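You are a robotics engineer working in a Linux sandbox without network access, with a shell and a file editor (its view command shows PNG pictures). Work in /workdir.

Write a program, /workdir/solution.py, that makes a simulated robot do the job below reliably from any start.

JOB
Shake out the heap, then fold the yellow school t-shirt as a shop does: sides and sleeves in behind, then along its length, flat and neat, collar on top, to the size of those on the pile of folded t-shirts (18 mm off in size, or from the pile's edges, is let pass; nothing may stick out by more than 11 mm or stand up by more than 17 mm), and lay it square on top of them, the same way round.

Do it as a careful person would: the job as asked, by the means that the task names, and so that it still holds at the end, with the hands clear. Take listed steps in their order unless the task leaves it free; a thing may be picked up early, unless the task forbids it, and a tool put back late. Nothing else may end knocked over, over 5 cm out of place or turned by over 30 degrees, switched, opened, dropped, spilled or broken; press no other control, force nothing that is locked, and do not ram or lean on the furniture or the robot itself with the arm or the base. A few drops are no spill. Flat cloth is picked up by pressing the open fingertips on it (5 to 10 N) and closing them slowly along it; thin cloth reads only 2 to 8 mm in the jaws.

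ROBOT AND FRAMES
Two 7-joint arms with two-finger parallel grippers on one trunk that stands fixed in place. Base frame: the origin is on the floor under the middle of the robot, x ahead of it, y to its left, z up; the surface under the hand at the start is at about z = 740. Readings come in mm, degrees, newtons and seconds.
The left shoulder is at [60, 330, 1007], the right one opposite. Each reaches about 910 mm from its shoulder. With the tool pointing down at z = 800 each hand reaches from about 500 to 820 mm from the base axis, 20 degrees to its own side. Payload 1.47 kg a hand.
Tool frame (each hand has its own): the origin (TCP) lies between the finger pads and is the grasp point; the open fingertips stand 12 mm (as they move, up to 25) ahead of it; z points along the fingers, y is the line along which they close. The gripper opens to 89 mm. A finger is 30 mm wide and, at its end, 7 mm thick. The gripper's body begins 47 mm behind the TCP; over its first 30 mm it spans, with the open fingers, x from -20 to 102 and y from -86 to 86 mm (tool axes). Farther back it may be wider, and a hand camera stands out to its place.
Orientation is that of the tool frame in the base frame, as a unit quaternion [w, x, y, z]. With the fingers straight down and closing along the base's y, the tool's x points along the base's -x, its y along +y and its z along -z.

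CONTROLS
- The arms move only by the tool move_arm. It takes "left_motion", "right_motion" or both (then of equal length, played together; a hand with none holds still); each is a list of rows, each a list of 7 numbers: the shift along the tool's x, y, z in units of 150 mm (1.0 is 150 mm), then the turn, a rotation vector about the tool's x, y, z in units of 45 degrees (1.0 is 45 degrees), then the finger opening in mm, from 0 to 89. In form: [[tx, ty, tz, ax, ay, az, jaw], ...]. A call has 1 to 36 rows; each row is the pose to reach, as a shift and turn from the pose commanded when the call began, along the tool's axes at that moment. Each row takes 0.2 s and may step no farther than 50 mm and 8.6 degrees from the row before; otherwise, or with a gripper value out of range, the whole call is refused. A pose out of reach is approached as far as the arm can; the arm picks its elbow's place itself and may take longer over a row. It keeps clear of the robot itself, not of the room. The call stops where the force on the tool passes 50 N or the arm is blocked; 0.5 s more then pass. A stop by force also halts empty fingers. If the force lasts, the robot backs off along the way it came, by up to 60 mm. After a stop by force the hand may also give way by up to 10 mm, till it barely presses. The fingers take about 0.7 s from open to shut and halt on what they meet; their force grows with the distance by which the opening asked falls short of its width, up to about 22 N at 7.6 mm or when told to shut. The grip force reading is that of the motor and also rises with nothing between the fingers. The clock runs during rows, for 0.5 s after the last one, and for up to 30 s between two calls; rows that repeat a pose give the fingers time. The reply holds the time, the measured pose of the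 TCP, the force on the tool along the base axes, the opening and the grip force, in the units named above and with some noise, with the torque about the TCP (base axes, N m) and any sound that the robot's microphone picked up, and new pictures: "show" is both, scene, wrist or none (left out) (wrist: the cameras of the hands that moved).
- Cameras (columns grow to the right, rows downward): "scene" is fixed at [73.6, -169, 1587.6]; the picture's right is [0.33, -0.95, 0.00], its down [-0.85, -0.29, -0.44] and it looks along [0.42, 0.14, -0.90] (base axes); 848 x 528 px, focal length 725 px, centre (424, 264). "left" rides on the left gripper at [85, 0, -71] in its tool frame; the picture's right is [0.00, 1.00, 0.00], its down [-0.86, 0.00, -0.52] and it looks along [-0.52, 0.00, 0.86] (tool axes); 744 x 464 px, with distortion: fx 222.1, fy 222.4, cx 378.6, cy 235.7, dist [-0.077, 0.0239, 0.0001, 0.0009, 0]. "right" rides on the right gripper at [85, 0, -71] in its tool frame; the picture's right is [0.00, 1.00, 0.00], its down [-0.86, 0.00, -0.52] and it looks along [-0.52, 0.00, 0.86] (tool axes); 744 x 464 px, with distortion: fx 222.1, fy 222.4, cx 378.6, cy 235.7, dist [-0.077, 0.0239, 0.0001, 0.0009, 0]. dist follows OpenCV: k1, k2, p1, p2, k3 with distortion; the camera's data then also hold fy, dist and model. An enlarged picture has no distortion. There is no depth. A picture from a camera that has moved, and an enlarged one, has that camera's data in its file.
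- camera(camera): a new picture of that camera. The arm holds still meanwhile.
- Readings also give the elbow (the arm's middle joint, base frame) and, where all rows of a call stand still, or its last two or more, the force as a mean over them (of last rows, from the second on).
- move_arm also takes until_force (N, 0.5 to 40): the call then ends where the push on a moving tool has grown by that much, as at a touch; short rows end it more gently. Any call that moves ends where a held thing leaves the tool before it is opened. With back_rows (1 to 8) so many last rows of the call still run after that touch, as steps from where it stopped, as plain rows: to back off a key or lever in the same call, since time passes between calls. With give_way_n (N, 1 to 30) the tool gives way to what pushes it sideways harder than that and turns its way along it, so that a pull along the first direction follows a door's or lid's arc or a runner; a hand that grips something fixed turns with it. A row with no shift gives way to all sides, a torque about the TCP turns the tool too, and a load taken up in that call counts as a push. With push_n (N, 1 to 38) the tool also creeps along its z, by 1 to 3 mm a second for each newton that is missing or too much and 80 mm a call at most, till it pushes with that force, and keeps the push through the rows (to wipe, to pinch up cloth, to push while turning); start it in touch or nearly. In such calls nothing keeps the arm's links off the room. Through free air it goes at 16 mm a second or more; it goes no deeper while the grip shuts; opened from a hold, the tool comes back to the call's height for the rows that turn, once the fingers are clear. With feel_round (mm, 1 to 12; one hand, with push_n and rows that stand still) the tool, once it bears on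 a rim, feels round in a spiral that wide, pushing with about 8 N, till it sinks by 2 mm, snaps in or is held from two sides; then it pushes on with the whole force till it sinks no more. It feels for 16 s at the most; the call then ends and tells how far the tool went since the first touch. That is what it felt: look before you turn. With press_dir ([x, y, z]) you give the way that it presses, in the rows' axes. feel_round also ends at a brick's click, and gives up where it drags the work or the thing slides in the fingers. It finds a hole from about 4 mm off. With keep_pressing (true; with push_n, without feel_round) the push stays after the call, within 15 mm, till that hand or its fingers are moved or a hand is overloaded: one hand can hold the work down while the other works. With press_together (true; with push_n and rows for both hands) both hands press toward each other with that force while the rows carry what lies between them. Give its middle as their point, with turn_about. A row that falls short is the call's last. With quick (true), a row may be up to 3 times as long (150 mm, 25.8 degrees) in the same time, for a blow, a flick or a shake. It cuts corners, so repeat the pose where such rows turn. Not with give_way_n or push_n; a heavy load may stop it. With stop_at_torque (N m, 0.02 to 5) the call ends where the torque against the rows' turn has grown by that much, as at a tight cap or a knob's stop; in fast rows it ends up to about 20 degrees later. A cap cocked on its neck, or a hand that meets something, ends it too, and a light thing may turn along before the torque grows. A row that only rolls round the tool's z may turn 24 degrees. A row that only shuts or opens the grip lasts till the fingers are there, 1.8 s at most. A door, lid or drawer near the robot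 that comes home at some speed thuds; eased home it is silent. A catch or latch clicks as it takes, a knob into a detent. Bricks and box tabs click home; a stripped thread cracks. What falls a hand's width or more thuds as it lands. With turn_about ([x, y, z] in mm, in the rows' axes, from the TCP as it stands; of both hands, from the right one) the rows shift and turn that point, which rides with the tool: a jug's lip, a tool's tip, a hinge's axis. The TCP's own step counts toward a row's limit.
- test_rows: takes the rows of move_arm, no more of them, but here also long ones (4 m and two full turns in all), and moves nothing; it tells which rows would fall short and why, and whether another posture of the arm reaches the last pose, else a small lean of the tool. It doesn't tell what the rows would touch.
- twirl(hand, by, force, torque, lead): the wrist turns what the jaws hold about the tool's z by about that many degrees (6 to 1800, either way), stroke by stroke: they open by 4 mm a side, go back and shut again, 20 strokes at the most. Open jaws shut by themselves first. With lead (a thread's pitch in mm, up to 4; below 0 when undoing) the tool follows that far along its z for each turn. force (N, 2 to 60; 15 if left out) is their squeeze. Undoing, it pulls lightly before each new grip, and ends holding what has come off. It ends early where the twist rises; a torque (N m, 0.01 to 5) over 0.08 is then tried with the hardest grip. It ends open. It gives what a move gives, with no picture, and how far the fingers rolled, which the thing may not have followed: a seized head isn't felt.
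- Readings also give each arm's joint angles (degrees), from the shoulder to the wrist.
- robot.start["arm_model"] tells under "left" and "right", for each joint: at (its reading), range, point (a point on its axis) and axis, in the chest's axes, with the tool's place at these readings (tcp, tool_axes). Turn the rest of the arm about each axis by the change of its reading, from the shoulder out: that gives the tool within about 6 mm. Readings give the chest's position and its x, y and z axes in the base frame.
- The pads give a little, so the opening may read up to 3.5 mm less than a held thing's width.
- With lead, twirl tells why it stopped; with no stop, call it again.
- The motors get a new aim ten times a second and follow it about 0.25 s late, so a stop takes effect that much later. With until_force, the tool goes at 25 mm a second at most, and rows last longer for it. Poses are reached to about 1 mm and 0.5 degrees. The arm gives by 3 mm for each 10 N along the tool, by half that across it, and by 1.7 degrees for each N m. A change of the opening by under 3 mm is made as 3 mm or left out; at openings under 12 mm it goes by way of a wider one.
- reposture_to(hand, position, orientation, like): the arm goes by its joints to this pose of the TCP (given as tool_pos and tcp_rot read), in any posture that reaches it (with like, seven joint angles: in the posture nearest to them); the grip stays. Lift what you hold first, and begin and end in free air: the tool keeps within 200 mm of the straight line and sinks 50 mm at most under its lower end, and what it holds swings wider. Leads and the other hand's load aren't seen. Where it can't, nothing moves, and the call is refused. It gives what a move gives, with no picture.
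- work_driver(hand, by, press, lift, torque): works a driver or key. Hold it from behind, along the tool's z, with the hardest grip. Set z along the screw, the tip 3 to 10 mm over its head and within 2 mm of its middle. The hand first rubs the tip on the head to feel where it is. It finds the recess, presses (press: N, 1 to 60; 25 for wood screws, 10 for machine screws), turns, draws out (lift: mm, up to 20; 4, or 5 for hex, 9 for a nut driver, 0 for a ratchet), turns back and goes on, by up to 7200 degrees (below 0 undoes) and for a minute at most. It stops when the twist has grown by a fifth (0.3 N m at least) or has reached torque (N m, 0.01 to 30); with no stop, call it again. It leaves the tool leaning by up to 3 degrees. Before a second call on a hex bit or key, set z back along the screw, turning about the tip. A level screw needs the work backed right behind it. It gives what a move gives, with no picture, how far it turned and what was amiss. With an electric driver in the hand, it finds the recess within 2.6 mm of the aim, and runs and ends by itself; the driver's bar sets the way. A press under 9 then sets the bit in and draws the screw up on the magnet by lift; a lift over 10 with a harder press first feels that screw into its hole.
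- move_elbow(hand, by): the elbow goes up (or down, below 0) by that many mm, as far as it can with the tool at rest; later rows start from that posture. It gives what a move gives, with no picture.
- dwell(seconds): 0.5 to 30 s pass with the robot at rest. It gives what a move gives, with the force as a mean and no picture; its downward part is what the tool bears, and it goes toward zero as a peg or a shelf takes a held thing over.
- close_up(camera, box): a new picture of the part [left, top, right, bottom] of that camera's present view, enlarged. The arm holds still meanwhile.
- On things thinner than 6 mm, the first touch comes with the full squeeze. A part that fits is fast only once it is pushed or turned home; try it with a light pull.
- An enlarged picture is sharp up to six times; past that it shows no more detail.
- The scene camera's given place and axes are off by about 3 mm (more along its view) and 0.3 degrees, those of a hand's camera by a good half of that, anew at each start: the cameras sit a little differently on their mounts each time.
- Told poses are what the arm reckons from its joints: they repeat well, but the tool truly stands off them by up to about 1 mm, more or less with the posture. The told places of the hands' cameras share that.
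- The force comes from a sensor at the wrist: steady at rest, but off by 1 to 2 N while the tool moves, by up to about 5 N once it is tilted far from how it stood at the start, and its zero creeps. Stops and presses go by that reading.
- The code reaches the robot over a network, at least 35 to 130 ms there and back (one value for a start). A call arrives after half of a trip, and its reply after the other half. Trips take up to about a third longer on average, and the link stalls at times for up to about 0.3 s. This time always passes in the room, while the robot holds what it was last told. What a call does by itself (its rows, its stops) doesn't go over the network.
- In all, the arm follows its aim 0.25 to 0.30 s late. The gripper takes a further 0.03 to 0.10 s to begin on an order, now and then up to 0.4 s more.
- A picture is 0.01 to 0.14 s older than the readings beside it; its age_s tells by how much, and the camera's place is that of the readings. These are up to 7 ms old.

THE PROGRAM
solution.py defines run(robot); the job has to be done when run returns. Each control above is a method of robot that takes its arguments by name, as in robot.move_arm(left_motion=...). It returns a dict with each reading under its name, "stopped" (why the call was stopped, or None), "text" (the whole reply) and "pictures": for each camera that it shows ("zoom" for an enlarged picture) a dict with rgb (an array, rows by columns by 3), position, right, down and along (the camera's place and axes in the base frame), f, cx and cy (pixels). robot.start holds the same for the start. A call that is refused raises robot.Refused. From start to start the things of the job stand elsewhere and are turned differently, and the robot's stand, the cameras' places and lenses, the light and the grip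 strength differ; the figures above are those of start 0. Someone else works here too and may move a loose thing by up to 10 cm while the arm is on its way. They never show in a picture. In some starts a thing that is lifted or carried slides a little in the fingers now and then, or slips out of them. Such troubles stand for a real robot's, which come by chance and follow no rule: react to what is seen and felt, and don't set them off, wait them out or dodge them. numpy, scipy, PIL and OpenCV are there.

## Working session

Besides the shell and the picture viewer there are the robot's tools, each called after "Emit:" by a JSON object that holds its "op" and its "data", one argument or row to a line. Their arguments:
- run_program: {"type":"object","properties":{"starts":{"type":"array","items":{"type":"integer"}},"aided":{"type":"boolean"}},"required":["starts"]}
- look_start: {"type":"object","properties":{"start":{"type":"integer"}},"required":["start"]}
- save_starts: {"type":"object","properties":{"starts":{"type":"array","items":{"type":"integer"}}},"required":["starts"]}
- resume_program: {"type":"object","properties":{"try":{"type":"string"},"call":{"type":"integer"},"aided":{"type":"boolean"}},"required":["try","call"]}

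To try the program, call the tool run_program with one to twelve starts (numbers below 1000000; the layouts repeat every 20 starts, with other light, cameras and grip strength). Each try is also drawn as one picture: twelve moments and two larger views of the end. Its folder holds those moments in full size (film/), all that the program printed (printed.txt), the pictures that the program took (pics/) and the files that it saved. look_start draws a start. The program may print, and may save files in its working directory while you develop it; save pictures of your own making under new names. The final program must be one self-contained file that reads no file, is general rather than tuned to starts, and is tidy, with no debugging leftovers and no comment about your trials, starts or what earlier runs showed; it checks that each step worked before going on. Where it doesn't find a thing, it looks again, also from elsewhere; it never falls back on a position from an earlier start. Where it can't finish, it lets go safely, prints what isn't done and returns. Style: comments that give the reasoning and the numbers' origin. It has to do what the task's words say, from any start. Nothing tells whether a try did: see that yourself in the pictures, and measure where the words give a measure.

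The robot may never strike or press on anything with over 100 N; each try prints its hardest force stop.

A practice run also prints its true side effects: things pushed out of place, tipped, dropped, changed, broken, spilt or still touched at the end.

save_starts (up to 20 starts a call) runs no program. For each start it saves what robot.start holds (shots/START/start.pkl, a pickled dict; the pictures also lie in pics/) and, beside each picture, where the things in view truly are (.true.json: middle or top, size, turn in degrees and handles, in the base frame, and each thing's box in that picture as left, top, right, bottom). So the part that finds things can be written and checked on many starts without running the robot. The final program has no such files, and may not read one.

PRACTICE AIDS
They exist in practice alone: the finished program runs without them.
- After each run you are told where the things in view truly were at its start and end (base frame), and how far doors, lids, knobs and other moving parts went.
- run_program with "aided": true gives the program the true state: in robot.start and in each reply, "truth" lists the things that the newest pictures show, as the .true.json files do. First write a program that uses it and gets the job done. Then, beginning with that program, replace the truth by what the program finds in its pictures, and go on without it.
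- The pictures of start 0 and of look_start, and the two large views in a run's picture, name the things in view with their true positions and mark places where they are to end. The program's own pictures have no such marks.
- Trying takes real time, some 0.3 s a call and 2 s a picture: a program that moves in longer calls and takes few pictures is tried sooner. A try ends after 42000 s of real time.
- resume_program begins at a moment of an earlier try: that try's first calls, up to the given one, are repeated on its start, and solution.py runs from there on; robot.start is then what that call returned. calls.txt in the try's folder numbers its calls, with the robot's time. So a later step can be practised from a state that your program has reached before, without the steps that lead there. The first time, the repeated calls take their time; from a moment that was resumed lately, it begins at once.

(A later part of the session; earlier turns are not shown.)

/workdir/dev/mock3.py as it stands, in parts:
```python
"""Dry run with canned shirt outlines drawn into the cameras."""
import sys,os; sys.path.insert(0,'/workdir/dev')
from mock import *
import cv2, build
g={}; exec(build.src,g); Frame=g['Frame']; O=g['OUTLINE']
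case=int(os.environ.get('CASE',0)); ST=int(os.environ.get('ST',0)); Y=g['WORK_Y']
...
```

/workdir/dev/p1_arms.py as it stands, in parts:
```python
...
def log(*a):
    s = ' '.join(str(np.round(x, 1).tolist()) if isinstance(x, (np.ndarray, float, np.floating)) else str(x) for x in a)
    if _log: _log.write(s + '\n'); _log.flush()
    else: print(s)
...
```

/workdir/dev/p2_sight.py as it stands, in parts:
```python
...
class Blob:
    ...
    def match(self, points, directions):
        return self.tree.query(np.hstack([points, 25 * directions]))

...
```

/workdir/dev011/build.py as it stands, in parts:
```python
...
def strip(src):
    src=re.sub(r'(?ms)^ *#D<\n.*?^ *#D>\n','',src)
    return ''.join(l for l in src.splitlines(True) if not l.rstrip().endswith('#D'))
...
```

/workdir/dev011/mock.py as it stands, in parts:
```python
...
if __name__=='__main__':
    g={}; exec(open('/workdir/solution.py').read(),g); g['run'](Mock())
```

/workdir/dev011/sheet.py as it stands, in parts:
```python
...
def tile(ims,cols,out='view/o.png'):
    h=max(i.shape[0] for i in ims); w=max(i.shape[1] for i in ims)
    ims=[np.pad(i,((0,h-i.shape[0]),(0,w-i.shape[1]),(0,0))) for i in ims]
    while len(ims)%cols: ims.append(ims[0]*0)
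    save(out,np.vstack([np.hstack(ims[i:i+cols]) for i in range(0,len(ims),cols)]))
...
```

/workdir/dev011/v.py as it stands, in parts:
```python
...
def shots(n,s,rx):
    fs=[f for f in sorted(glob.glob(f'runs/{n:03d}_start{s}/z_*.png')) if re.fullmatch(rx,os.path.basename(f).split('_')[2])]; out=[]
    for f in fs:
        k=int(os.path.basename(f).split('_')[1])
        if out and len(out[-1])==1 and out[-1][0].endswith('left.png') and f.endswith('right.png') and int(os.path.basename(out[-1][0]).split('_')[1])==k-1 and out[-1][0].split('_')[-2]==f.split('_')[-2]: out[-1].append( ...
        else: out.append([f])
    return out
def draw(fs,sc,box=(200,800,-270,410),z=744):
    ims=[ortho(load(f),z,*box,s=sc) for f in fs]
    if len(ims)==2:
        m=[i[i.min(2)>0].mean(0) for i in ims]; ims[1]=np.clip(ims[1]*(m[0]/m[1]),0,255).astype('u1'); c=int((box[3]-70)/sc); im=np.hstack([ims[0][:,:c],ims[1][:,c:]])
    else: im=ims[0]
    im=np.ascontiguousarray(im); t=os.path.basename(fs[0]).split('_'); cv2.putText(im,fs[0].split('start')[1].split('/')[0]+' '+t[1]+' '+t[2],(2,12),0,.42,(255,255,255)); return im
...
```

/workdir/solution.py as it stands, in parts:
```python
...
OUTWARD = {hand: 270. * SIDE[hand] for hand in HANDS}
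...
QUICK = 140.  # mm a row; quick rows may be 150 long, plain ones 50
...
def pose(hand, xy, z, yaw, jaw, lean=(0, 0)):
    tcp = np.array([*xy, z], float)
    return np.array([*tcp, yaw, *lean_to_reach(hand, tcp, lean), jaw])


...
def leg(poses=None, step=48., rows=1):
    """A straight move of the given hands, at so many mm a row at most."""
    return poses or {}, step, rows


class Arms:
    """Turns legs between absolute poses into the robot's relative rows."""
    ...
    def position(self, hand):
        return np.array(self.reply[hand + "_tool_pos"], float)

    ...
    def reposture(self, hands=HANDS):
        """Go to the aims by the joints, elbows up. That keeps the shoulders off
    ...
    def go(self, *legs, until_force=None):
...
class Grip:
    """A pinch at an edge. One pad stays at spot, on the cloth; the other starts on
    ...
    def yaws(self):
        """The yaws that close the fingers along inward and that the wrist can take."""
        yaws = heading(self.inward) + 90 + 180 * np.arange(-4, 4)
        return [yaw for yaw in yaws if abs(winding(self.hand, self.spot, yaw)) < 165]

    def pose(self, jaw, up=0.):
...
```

```bash
cd /workdir; for s in 60 61 62 63 64 65 66 67 68 69 70 71; do echo "== $s"; grep -E '^(FIT|FLAT|SETBACK|EMPTY)' runs/014_start$s/log.txt | python -c "
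import sys,re
for l in sys.stdin:
    l=l.strip()
    if l.startswith('FIT'):
        m=re.match(r\"FIT \{'top': (\(.*?\)), 'body': (\(.*?\))\} (None|\(.*?\)) \[(.*)\]\",l); print('  ',''.join(x.strip(\" '\")[0] for x in m[4].split(',') if x),'T',m[1],'B',m[2],'H',m[3],end=';')
    elif l.startswith('FLAT'): print(' len',l.split()[2],end=';')
    else: print(' !'+l[:5],end='')
print()"; done | cut -c1-900; sed -n '/#26/,$p' runs/014_start61/log.txt | cut -c1-220 | head -20
```

```text
== 60
    T (0.0, -137) B (0.0, 109) H None;   s T (0.62, -139) B (0.42, -138) H None;   ss T (0.0, -136) B (0.0, 74) H None;   sss T (0.33, -129) B (0.12, 88) H (308, 9, 57);   sssh T (0.8, -167) B (0.18, -174) H (314, 15, -176); len 468.1;   ssshh T (0.82, -2) B (0.41, 1) H (312, 10, -2); len 477.1;   ssshhh T (0.53, 175) B (0.27, -179) H (322, 11, 177); len 483.0;
== 61
    T (0.38, 154) B (0.25, 154) H None;   s T (0.0, 4) B (0.58, 5) H (344, 5, 5);
== 62
    T (0.38, -26) B (0.25, -26) H None;   s T (0.62, -137) B (0.4, -140) H None;   ss T (1.0, -141) B (0.42, -141) H None;   sst T (1.0, 180) B (1.0, -179) H (340, 5, 178); !SETBA   ssth T (1.0, 179) B (1.0, -179) H (348, 5, 179); len 482.5;   ssthh T (1.0, 0) B (1.0, -1) H (348, 3, -1); len 484.1;
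== 63
    T (0.42, 28) B (0.28, 28) H None;   s T (0.3, -73) B (0.54, -74) H (304, 14, 10);   sh T (0.36, 178) B (0.24, 180) H (372, 12, -91); len 488.2;   shs T (0.21, -126) B (0.0, 90) H None; len 495.9;   shss T (0.33, -112) B (0.0, 92) H None; len 468.3;   shsss T (0.0, -63) B (0.0, -67) H (317, 19, -59); len 491.2;
== 64
    T (0.44, 28) B (0.29, 28) H None;   s T (0.36, 177) B (0.29, -86) H (289, 9, 12);   sh T (0.85, -179) B (0.41, -178) H (278, 3, 180); len 483.3;   sht T (0.21, -177) B (0.85, 179) H (328, 8, -178); len 449.3; !SETBA   shth T (0.41, 174) B (0.85, 179) H (330, 11, -178); len 454.2; !SETBA   shthh T (0.44, 174) B (0.83, 179) H (337, 7, -177); len 456.8; !SETBA   shthhh T (0.44, 174) B (0.8, 180) H (336, 10, -176); len 457.9;   shthhhs T (1.0, -147) B (0.42, -150) H None; len 341.2;   shthhhst T (1.0, -179) B (1.0, -180) H (348, 6, 180); len 482.9; !SETBA !SETBA !SETBA !SETBA
== 65
    T (0.08, 44) B (0.1, 63) H None;   s T (0.1, 83) B (0.42, -89) H (331, 7, 9);   sh T (0.97, -179) B (1.0, -180) H (325, 12, -179); len 480.9; !SETBA   shh T (0.97, -179) B (1.0, -179) H (330, 5, -179); len 479.5; !SETBA   shhh T (1.0, -179) B (1.0, -179) H (328, 8, -180); len 480.3;   shhht T (0.95, 180) B (1.0, 178) H (326, 12, -179); len 476.3; !SETBA   shhhth T (0.97, 179) B (1.0, 178) H (316, 12, -180); len 479.8; !SETBA   shhhthh T (0.97, 179) B (1.0, 178) H (319, 14, -179); len 481.4;   shhhthht T (1.0, 179) B (1.0, 178) H (339, 8, 179); len 477.6; !SETBA !SETBA !SETBA
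== 66
    T (0.0, -137) B (0.0, 109) H None;   s T (0.33, 178) B (0.22, -93) H (281, 8, 11);   sh T (0.62, 177) B (0.37, 175) H (272, 4, 177); len 484.9; !SETBA   shh T (0.62, 178) B (0.35, 175) H (271, 5, 176); len 482.6; !SETBA   shhh T (0.65, 177) B (0.37, 175) H (268, 7, 177); len 481.2;   shhhs T (0.0, -163) B (0.0, -49) H None; len 507.8;   shhhss T (0.0, 95) B (0.0, 109) H None; len 439.8;
== 67
    T (0.38, 153) B (0.25, 153) H None;   s T (0.0, 8) B (0.58, 9) H (348, 6, 9);   sh T (0.97, -178) B (1.0, -179) H (340, 3, -178); len 492.9; !SETBA   shh T (1.0, -178) B (1.0, -179) H (332, 4, -178); len 489.6; !SETBA   shhh T (0.97, -179) B (1.0, -179) H (327, 7, -178); len 490.1;   shhht T (0.97, 179) B (1.0, 179) H (347, 7, 180); len 484.7; !SETBA   shhhth T (0.97, 180) B (1.0, 179) H (327, 10, 180); len 486.1; !SETBA   shhhthh T (1.0, 179) B (1.0, 178) H (336, 13, -178); len 484.0; !SETBA   shhhthhh T (1.0, 179) B (1.0, 178) H (330, 12, -179); len 487.7;   shhhthhht T (0.54, 177) B (0.86, 179) H (343, 7, -179); len 476.2; !SETBA !SETBA
== 68
    T (0.35, -26) B (0.23, -26) H None;   s T (0.78, -136) B (0.4, -139) H None;   st T (0.36, 177) B (0.61, 168) H (331, 9, 166); !SETBA   sth T (0.23, 174) B (0.7, 169) H (332, 14, 166); len 450.8;   sthh T (1.0, 1) B (1.0, -1) H (339, 4, 1); len 490.6;   sthhh T (1.0, 178) B (1.0, -179) H (335, 7, 179); len 485.1;   sthhht T (1.0, -178) B (1.0, -177) H (349, 3, -178); len 486.1; !SETBA   sthhhth T (1.0, -179) B (1.0, -177) H (347, 6, -178); len 491.3; !SETBA !SETBA !SETBA !SETBA
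== 69
    T (0.38, 155) B (0.25, 155) H None;   s T (0.28, -164) B (0.58, -90) H (343, 7, 4);   sh T (0.79, -178) B (1.0, -180) H (338, 9, -179); len 485.7; !SETBA   shh T (0.79, -178) B (1.0, 180) H (340, 12, -178); len 487.1; !SETBA   shhh T (0.79, -179) B (1.0, -180) H (324, 10, -179); len 486.8;   shhht T (0.15, -176) B (0.63, -178) H (347, 4, -179); len 470.4; !SETBA   shhhth T (0.18, -177) B (0.63, -178) H (341, 8, -179); len 470.0; !SETBA   shhhthh T (0.51, -180) B (0.64, -178) H (338, 7, -179); len 474.4; !SETBA   shhhthhh T (0.18, -176) B (0.64, -178) H (339, 7, -179); len 473.7;   shhhthhhs T (1.0, -139) B (0.42, -141) H None; len 448.9;
== 70
    T (0.08, 45) B (0.25, 156) H None;   s T (0.4, 153) B (0.0, -46) H (336, 17, -43);   sh T (0.23, -141) B (0.4, -121) H None; len 365.3;   shs T (0.0, -114) B (0.12, -90) H None; len 336.5;   shss T (1.0, -138) B (0.42, -138) H None; len 413.7;   shsst T (1.0, 179) B (1.0, -179) H (332, 4, 178); len 481.8; !SETBA   shssth T (1.0, 179) B (1.0, -180) H (327, 9, 176); len 480.7; !SETBA   shssthh T (1.0, 179) B (1.0, -180) H (322, 7, 177); len 481.1; !SETBA
== 71
    T (0.15, 64) B (0.25, 155) H None;   s T (0.28, -159) B (0.58, 8) H (346, 9, 7);   sh T (0.93, 177) B (1.0, 179) H (331, 7, 180); len 487.9;   shh T (1.0, 0) B (1.0, -1) H (338, 10, 0); len 481.1;   shhh T (0.54, -179) B (0.88, 179) H (337, 9, -179); len 487.6;   shhhs T (0.9, 0) B (0.88, -1) H (352, 7, -1); len 412.2;   shhhst T (0.7, 1) B (0.83, -3) H (353, 4, 0); len 397.7;   shhhsth T (1.0, -177) B (1.0, -177) H (344, 7, 179); len 474.5; !SETBA   shhhsthh T (1.0, -177) B (1.0, -177) H (349, 18, -179); len 484.8; !SETBA
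  #26 rows 2 t 63.0 dt 1.5 real 38 gap 408 
      left [475.4, 274.9, 1118.6, 263.4, -1.6, -13.7, 50.0] off [1.1, 0.4, 0.3] open 49.9 F [-0.5, -49.1, -0.2]
      right [472.4, -195.6, 1119.4, -263.3, -1.6, 13.7, 50.0] off [1.2, -0.8, 0.7] open 49.9 F [-0.3, 48.9, -1.2]
  #27 rows 2 t 64.0 dt 1.0 real 27 gap 408 
      left [475.4, 274.9, 1118.6, 263.4, -1.6, -13.7, 50.0] off [1.1, 0.4, 0.3] open 49.9 F [-0.5, -49.1, -0.2]
      right [472.4, -195.6, 1119.4, -263.3, -1.6, 13.7, 50.0] off [1.1, -0.8, 0.7] open 49.9 F [-0.1, 49.0, -1.3]
  #28 rows 1 t 64.8 dt 0.8 real 21 gap 472 stopped in row 1 (left hand): the force on the tool passed its limit at 70 N (the readings are from after the stop); the commanded pose is now the measured one
      left [480.0, 310.0, 1120.0, 270.0, 0.0, -12.0, 89.0] off [-6.9, -50.0, -0.4] open 83.5 F [-0.8, -24.5, 0.2]
      right [480.0, -230.0, 1120.0, -270.0, 0.0, 12.0, 89.0] off [-11.9, 48.4, 1.3] open 88.3 F [-1.5, 24.2, -1.4]
  #29 rows 2 t 66.3 dt 1.5 real 47 gap 385 
      left [473.1, 260.0, 1119.6, 260.8, -2.3, -15.6, 50.0] off [-0.2, 0.1, -0.8] open 50.4 F [-0.7, -24.3, -0.1]
      right [468.1, -181.6, 1121.3, -261.6, -1.6, 15.5, 50.0] off [0.2, -0.2, -0.7] open 50.4 F [-0.2, 24.1, -1.9]
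  #30 rows 2 t 67.3 dt 1.0 real 42 gap 385 
      left [473.1, 260.0, 1119.6, 260.8, -2.3, -15.6, 50.0] off [-0.3, 0.1, -0.7] open 50.4 F [-0.7, -24.3, -0.1]
      right [468.1, -181.6, 1121.3, -261.6, -1.6, 15.5, 50.0] off [0.2, -0.2, -0.7] open 50.4 F [0.0, 24.0, -1.9]
```

```bash
cd /workdir; python - <<'E'
import glob,re,ast,numpy as np,collections
B=collections.defaultdict(list)
for d in sorted(glob.glob('runs/014_start*')):
    L=open(d+'/log.txt').read().split('\n')
    for i,l in enumerate(L):
        if l.startswith('PINCH'): t=l.split(' ')[1]
        if l.startswith('PRESS'):
            for k in (1,2):
                m=re.match(r' +(\w+) (\[.*?\]) off (\[.*?\]) open (\S+) F (\[.*?\])',L[i-k])
                if m:
                    q,o,F=map(ast.literal_eval,(m[2],m[3],m[5]))
                    if q[2]<800: B[t,q[0]>380].append((q[2],o[2],F[2],F[0],F[1],float(m[4])-q[6]))
for k in sorted(B):
    v=np.array(B[k]); print(k,len(v),'aimz',v[:,0].mean().round(1),'off',v[:,1].mean().round(2),v[:,1].std().round(2),'F',v[:,2].mean().round(1),v[:,2].std().round(1),'corr',np.corrcoef(v[:,1],v[:,2])[0,1].round(2) if len(v)>3 else '','jaw err',v[:,5].mean().round(1))
v=np.array(B['hem',False]); o=np.argsort(v[:,2]); print([(a,b) for a,b in v[o][::3,1:3].tolist()])
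E
sed -n '/#22/,/#26/p' runs/014_start61/log.txt | cut -c1-200
```

```text
('hem', False) 65 aimz 764.7 off 1.81 0.28 F 9.2 3.6 corr -0.54 jaw err 0.4
('hem', True) 27 aimz 764.4 off 2.12 0.76 F 3.6 1.1 corr 0.79 jaw err 0.1
('hemfold', False) 18 aimz 765.0 off 1.49 0.36 F 6.7 2.3 corr -0.58 jaw err 0.3
('hemfold', True) 2 aimz 765.0 off 1.25 0.45 F 2.4 0.4 corr  jaw err 0.2
('length', False) 2 aimz 765.8 off 1.1 0.6 F 5.7 1.5 corr  jaw err 0.6
('length', True) 2 aimz 765.7 off 1.35 0.15 F 2.6 0.2 corr  jaw err -0.4
('shoulders', False) 2 aimz 765.2 off 1.1 0.1 F 4.9 2.0 corr  jaw err 0.1
('shoulders', True) 24 aimz 765.2 off 1.32 0.59 F 2.7 1.5 corr 0.73 jaw err 0.0
('sleevefold', True) 4 aimz 765.2 off 0.82 0.39 F 2.4 0.7 corr 0.08 jaw err 0.1
('tail', False) 10 aimz 761.1 off 2.78 0.49 F 5.5 1.1 corr 0.82 jaw err 0.1
('tail', True) 17 aimz 761.1 off 2.75 1.16 F 5.2 1.6 corr 0.94 jaw err 0.2
('tip', False) 3 aimz 761.1 off 3.07 1.89 F 6.5 3.8 corr  jaw err -0.1
('tip', True) 24 aimz 761.5 off 3.25 1.17 F 5.4 2.1 corr 0.76 jaw err 0.2
('tow', True) 1 aimz 765.7 off 3.6 0.0 F 6.7 0.0 corr  jaw err 0.4
[(2.1, 4.0), (1.8, 4.8), (2.0, 5.4), (2.0, 5.7), (1.8, 6.5), (2.0, 6.7), (2.0, 6.9), (1.8, 7.1), (1.8, 7.1), (2.2, 7.3), (1.8, 7.7), (1.9, 8.2), (1.9, 9.1), (1.7, 9.7), (1.8, 9.9), (2.0, 10.4), (1.9, 11.7), (1.5, 12.2), (1.6, 13.4), (1.4, 14.3), (1.7, 15.1), (1.3, 17.3)]
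  #22 rows 8 t 49.6 dt 3.3 real 36 gap 188 
      left [651.5, 238.6, 764.7, 274.8, -6.0, -0.5, 36.0] off [0.7, 0.5, 1.6] open 36.0 F [-0.4, 0.4, 3.3]
      right [675.2, -58.1, 764.7, -265.2, -6.0, -0.5, 36.0] off [0.5, 0.0, 1.8] open 36.0 F [0.1, -0.3, 3.5]
PRESS hem [3.3, 3.5]
  #23 rows 6 t 51.4 dt 1.8 real 61 gap 188 
      left [633.6, 237.1, 777.9, 274.8, -6.0, -0.5, 0.0] off [-0.5, -0.4, 0.2] open 1.6 F [0.2, -0.1, 0.1]
      right [657.3, -59.6, 777.9, -265.2, -6.0, -0.5, 0.0] off [0.2, -0.5, -1.0] open 1.9 F [-0.2, 0.3, -0.1]
HELD hem [1.6, 1.9]
  #24 rows 30 t 59.1 dt 7.7 real 212 gap 188 
      left [269.0, 192.8, 771.6, 270.2, 0.0, 0.0, 0.0] off [-0.1, -0.4, 0.0] open 1.6 F [0.0, -0.2, 0.0]
      right [269.0, -112.8, 771.6, -269.8, 0.0, 0.0, 0.0] off [-0.2, 0.0, -0.5] open 1.9 F [0.2, 0.3, 0.2]
  #25 rows 8 t 61.5 dt 2.4 real 70 gap 196 
      left [480.0, 310.0, 1120.0, 270.0, 0.0, -12.0, 89.0] off [-4.6, -35.1, -1.4] open 88.0 F [-0.5, -48.3, -0.2]
      right [480.0, -230.0, 1120.0, -270.0, 0.0, 12.0, 89.0] off [-7.6, 34.4, -0.6] open 87.6 F [-0.5, 47.5, -1.5]
  #26 rows 2 t 63.0 dt 1.5 real 38 gap 408 
```

View /workdir/runs/014_start61/film.png

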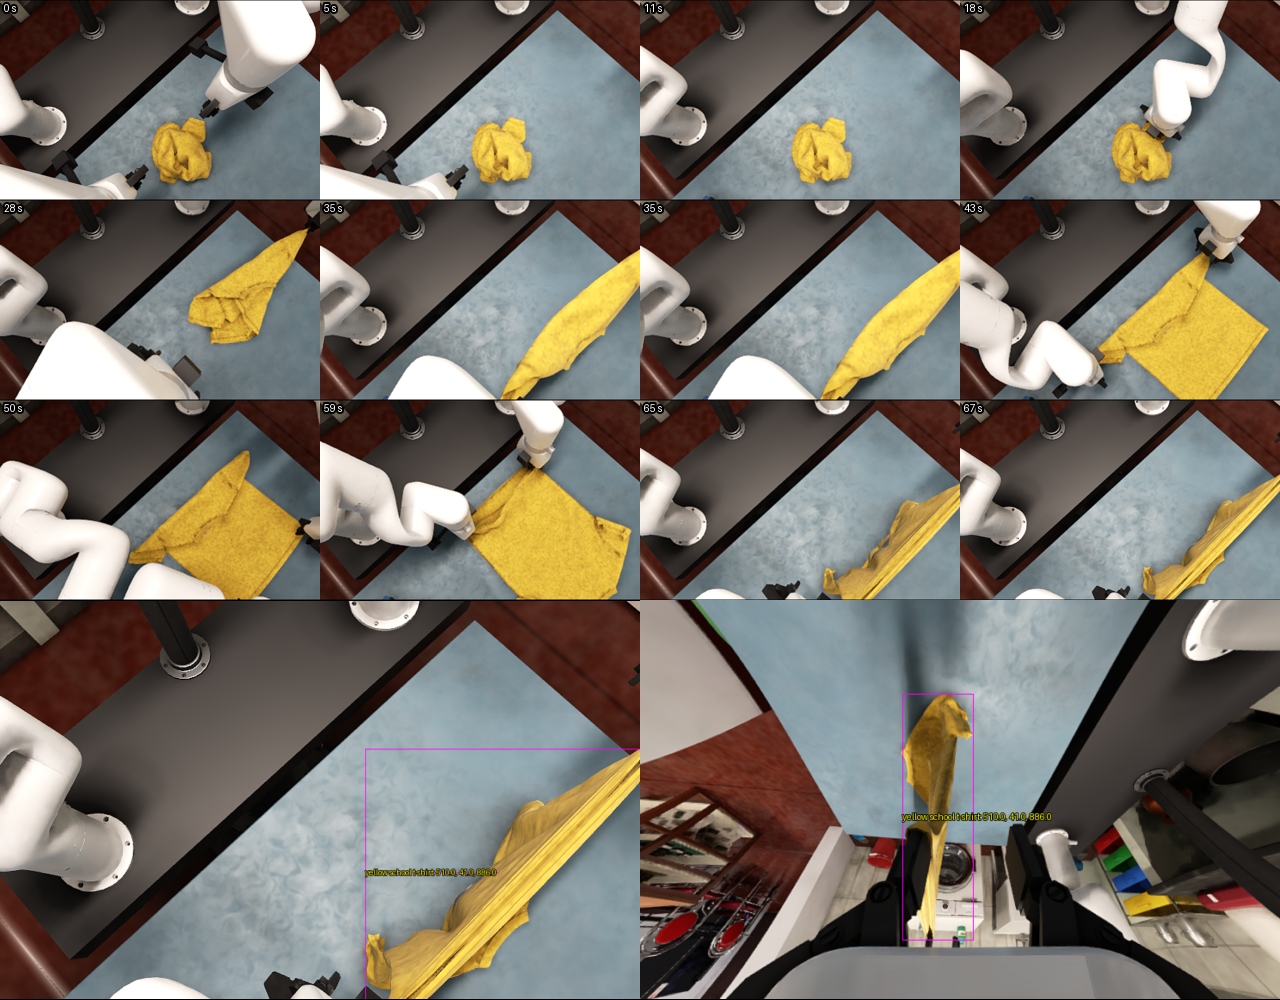

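```bash
cd /workdir; cat > dev/e14.py <<'E'

def run(robot):
    arms = Arms(robot); arms.reposture()
    def trial(hand, xy, height, tilt=6, lean=0, inward=(1, 0)):
        g = Grip(hand, xy, inward, 36, tilt=tilt); g.height = height; g.lean = np.array([0., lean])
        g.yaw = min(g.yaws(), key=lambda y: abs(y - .9 * OUTWARD[hand]))
        at = lambda s, up=0.: {hand: g.pose(s * 36, up)}
        arms.go(leg(at(1, 30), QUICK), leg(at(1, 5)))
        arms.go(leg(at(1), rows=2), until_force=20)
        F = [arms.reply[hand + '_contact_force'][2]]; z = [round(arms.position(hand)[2] - g.pose(36)[2], 1)]
        arms.go(leg(at(2 / 3)), leg(at(1 / 3)), until_force=12)
        stop = arms.reply['stopped']; F += [arms.reply[hand + '_contact_force'][2]]; z += [round(arms.position(hand)[2] - g.pose(12)[2], 1)]
        log('TRIAL', hand, xy, 'h', height, 'tilt', tilt, 'lean', lean, 'F', F, 'off', z, str(stop)[:60])
        arms.go(leg({hand: g.pose(36, 30)}))
        if not arms.exact: arms.reposture([hand])
    for h in (1.5, 1, .5, 0, -.5, -1):
        trial('left', (265, 190), h)
    for lean in (-15, -30, 15, 30):
        trial('left', (265, 190), -1, lean=lean)
    trial('left', (265, 190), -1, tilt=0)
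    for h in (1, .5, 0, -.5):
        trial('left', (700, 190), h, inward=(-1, 0))
E
python - <<'E'
import sys; sys.path.insert(0,'/workdir/dev'); import build
open('/workdir/solution.py','w').write(build.src+open('/workdir/dev/e14.py').read())
E
K=0 python - <<'E'
import sys; sys.path.insert(0,'/workdir/dev')
src=open('/workdir/dev/mock3.py').read().replace("exec(build.src,g)","exec(open('/workdir/solution.py').read(),g)")
import os; os.environ['Q']='TRIAL'; exec(src)
E
```

```text
TRIAL left (265, 190) h 1.5 tilt 6 lean 0 F [0.0, 0.0] off [np.float64(0.0), np.float64(0.0)] None
TRIAL left (265, 190) h 1 tilt 6 lean 0 F [0.0, 0.0] off [np.float64(0.0), np.float64(0.0)] None
TRIAL left (265, 190) h 0.5 tilt 6 lean 0 F [0.0, 0.0] off [np.float64(0.0), np.float64(0.0)] None
TRIAL left (265, 190) h 0 tilt 6 lean 0 F [0.0, 0.0] off [np.float64(0.0), np.float64(0.0)] None
TRIAL left (265, 190) h -0.5 tilt 6 lean 0 F [0.0, 0.0] off [np.float64(0.0), np.float64(0.0)] None
TRIAL left (265, 190) h -1 tilt 6 lean 0 F [0.0, 0.0] off [np.float64(0.0), np.float64(0.0)] None
TRIAL left (265, 190) h -1 tilt 6 lean -15 F [0.0, 0.0] off [np.float64(0.0), np.float64(0.0)] None
TRIAL left (265, 190) h -1 tilt 6 lean -30 F [0.0, 0.0] off [np.float64(0.0), np.float64(0.0)] None
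TRIAL left (265, 190) h -1 tilt 6 lean 15 F [0.0, 0.0] off [np.float64(0.0), np.float64(0.0)] None
TRIAL left (265, 190) h -1 tilt 6 lean 30 F [0.0, 0.0] off [np.float64(0.0), np.float64(0.0)] None
TRIAL left (265, 190) h -1 tilt 0 lean 0 F [0.0, 0.0] off [np.float64(0.0), np.float64(0.0)] None
TRIAL left (700, 190) h 1 tilt 6 lean 0 F [0.0, 0.0] off [np.float64(0.0), np.float64(0.0)] None
TRIAL left (700, 190) h 0.5 tilt 6 lean 0 F [0.0, 0.0] off [np.float64(0.0), np.float64(0.0)] None
TRIAL left (700, 190) h 0 tilt 6 lean 0 F [0.0, 0.0] off [np.float64(0.0), np.float64(0.0)] None
TRIAL left (700, 190) h -0.5 tilt 6 lean 0 F [0.0, 0.0] off [np.float64(0.0), np.float64(0.0)] None
clock 62
```

Emit:
{"op": "run_program", "data": {
  "starts": [63],
  "aided": true
}}

```text
start 63: the program crashed; ended at 35 s after 27 calls; force stops 0; side effects: none; picture: runs/015_start63/film.png
truly, at the start (base frame, mm): yellow school t-shirt middle [401.0, -80.0, 775.0], its own corners (two of the hem, then the upper outer ends) [[482.0, -85.0, 742.0], [406.0, -103.0, 741.0], [384.0, 18.0, 741.0], [462.0, -153.0, 743.0]], the middle of its top edge [310.0, -27.0, 741.0], 17% lying open; folded blue t-shirt middle [472.0, -432.0, 771.0], turned -87.0 degrees; folded green t-shirt middle [478.0, -437.0, 750.0], turned -89.0 degrees
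truly, at the end (base frame, mm): yellow school t-shirt middle [401.0, -80.0, 775.0], its own corners (two of the hem, then the upper outer ends) [[482.0, -85.0, 742.0], [406.0, -103.0, 741.0], [384.0, 18.0, 741.0], [462.0, -153.0, 743.0]], the middle of its top edge [310.0, -27.0, 741.0], 17% lying open; folded blue t-shirt middle [472.0, -432.0, 771.0], turned -87.0 degrees; folded green t-shirt middle [478.0, -437.0, 750.0], turned -89.0 degrees
Traceback (most recent call last):
  File "solution.py", line 236, in reposture
    self.reply = self.robot.reposture_to(
                 ~~~~~~~~~~~~~~~~~~~~~~~^
Refused: it found no way there; nothing moved

The above exception was the direct cause of the following exception:

Traceback (most recent call last):
  File "solution.py", line 1256, in run
    trial('left', (265, 190), h)
    ~~~~~^^^^^^^^^^^^^^^^^^^^^^^
  File "solution.py", line 1254, in trial
    if not arms.exact: arms.reposture([hand])
                       ~~~~~~~~~~~~~~^^^^^^^^
  File "solution.py", line 242, in reposture
    raise Setback(f"a move was refused: {refusal}") from refusal
<run_path>.Setback: a move was refused: it found no way there; nothing moved
```

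```bash
cd /workdir; grep TRIAL runs/015_start63/log.txt; grep -c "passed its limit" runs/015_start63/log.txt
```

```text
TRIAL left (265, 190) h 1.5 tilt 6 lean 0 F [0.0, -0.2] off [np.float64(0.3), np.float64(0.4)] None
TRIAL left (265, 190) h 1 tilt 6 lean 0 F [0.1, 0.0] off [np.float64(-0.1), np.float64(-0.1)] None
TRIAL left (265, 190) h 0.5 tilt 6 lean 0 F [0.0, -0.3] off [np.float64(-0.0), np.float64(0.5)] None
TRIAL left (265, 190) h 0 tilt 6 lean 0 F [5.6, -0.1] off [np.float64(-0.2), np.float64(-0.3)] None
TRIAL left (265, 190) h -0.5 tilt 6 lean 0 F [0.0, 4.1] off [np.float64(0.2), np.float64(0.4)] None
TRIAL left (265, 190) h -1 tilt 6 lean 0 F [4.2, -0.4] off [np.float64(0.8), np.float64(1.1)] stopped in row 2 (left hand): the force on the tool changed 
0
```

```bash
cd /workdir; python dev/v.py 14 60,63,66,70,64,71 'look' 8 3.6; python -c "
import cv2; print(cv2.imread('view/o.png').shape)"
```

```text
(1002, 1512, 3)
```

View /workdir/view/o.png

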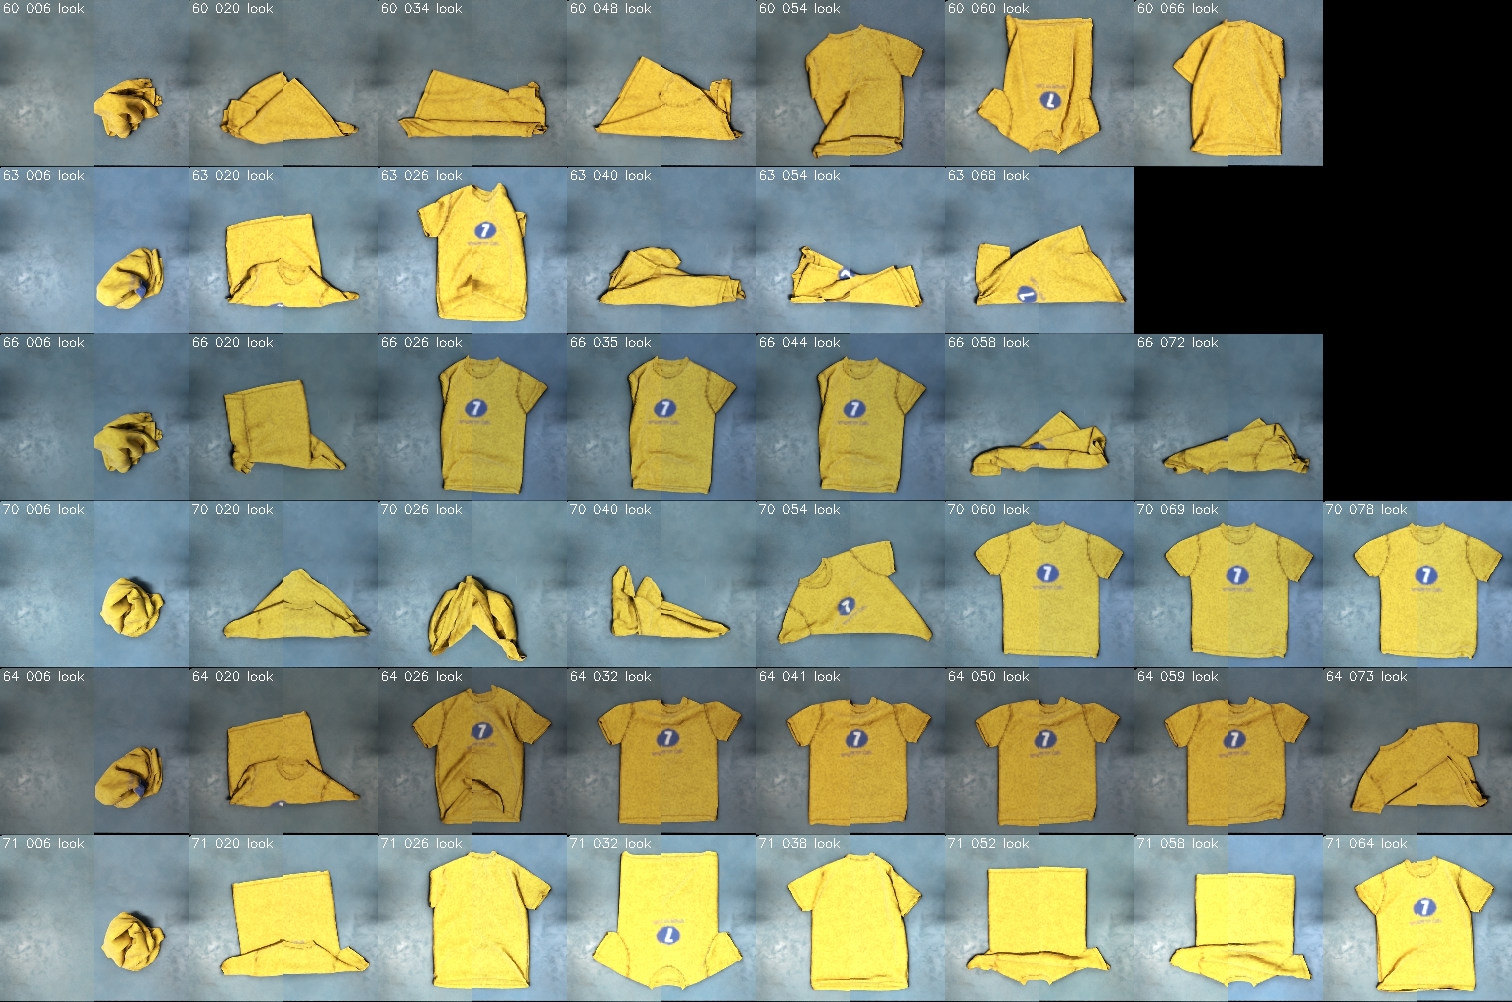

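```bash
cd /workdir; python - <<'E'
import sys; sys.path.insert(0,'/workdir/dev')
from v import *
ims=[]
for s in (62,67):
    S=shots(14,s,'look|hems|sleeves|folded'); k=max(i for i,f in enumerate(S) if 'look' in f[0])
    row=[draw(f,2.0,(200,780,-250,330)) for f in S[k:]][-5:]; ims+=row+[np.zeros((5,5,3),'u1')]*(5-len(row))
for f in shots(14,67,'placed'): ims.append(draw(f,1.2,(340,690,-640,-290),792))
for f in shots(14,67,'arrived|stereo'): ims.append(cv2.resize(cv2.imread(f[0]),(290,214)))
tile(ims,5)
E
grep -hE '^(WIDTHS|BOX|RESULT|TOW|own|SNAP (folded|placed)|BLUE)' runs/014_start62/log.txt runs/014_start67/log.txt | cut -c1-230
```

```text
BLUE [401.0, -440.0, 771.0] -5.0
BOX [398.4, -442.7] 82.5 size [200.5, 225.2] out lo [3.8, 4.3] out hi [5.2, 2.6]
BOX [398.3, -442.9] -6.2 size [225.6, 200.8] out lo [2.8, 3.6] out hi [3.3, 4.1]
BOX [499.0, 40.8] -1.6 size [473.2, 201.0] out lo [12.8, 9.3] out hi [9.7, 7.8]
WIDTHS [(105, 113), (100, 108), (99, 105), (96, 106), (95, 107), (96, 106), (95, 107), (94, 106), (93, 105)]
BLUE [515.0, -463.0, 771.0] 8.0
BOX [512.0, -471.9] 6.8 size [225.4, 202.7] out lo [4.6, 3.0] out hi [5.8, 4.4]
BOX [512.0, -471.9] 6.8 size [225.4, 202.7] out lo [4.6, 3.0] out hi [5.8, 4.4]
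BOX [469.0, 48.1] -179.9 size [452.0, 202.3] out lo [10.1, 13.5] out hi [7.7, 6.2]
WIDTHS [(70, 100), (83, 103), (100, 94), (115, 99), (115, 102), (112, 103), (105, 103), (100, 102), (97, 101)]
SNAP folded n 126 own [[252.0, 25.0, 747.0], [265.0, 66.0, 749.0], [430.0, 71.0, 745.0], [303.0, -9.0, 749.0]] neck [240.0, 58.0, 748.0] open 0.3 top 789.0 mid [363.0, 48.0, 755.0]
BOX [353.0, 46.2] -176.0 size [228.5, 206.2] out lo [10.4, 14.4] out hi [6.4, 8.1]
BOX [512.0, -474.5] 6.4 size [225.7, 201.7] out lo [3.8, 3.1] out hi [6.1, 4.6]
BOX [512.0, -474.5] 6.4 size [225.7, 201.7] out lo [3.8, 3.1] out hi [6.1, 4.6]
own [-97.5, -85.9]
TOW 240 800 800 steer 35 stretch 9 strike 0 over 0 run 1062
SNAP placed n 136 own [[610.0, -418.0, 789.0], [598.0, -468.0, 790.0], [440.0, -484.0, 789.0], [556.0, -392.0, 792.0]] neck [618.0, -469.0, 789.0] open 0.3 top 825.0 mid [496.0, -460.0, 794.0]
BOX [509.1, -458.7] 10.5 size [231.0, 203.5] out lo [16.9, 9.9] out hi [6.5, 9.6]
RESULT off [-4.1, 14.0] turn 4.1 size [231.0, 203.5] bulge 16.9 extent [-131.8, -105.2] [116.2, 117.6]
SNAP placed n 140 own [[610.0, -418.0, 789.0], [598.0, -469.0, 790.0], [440.0, -484.0, 789.0], [557.0, -392.0, 791.0]] neck [619.0, -471.0, 789.0] open 0.3 top 818.0 mid [496.0, -460.0, 793.0]
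BOX [506.9, -462.2] 10.2 size [230.0, 204.5] out lo [17.2, 8.4] out hi [5.3, 6.4]
RESULT off [-6.7, 10.8] turn 3.8 size [230.0, 204.5] bulge 17.2 extent [-134.5, -106.9] [110.2, 114.0]
```

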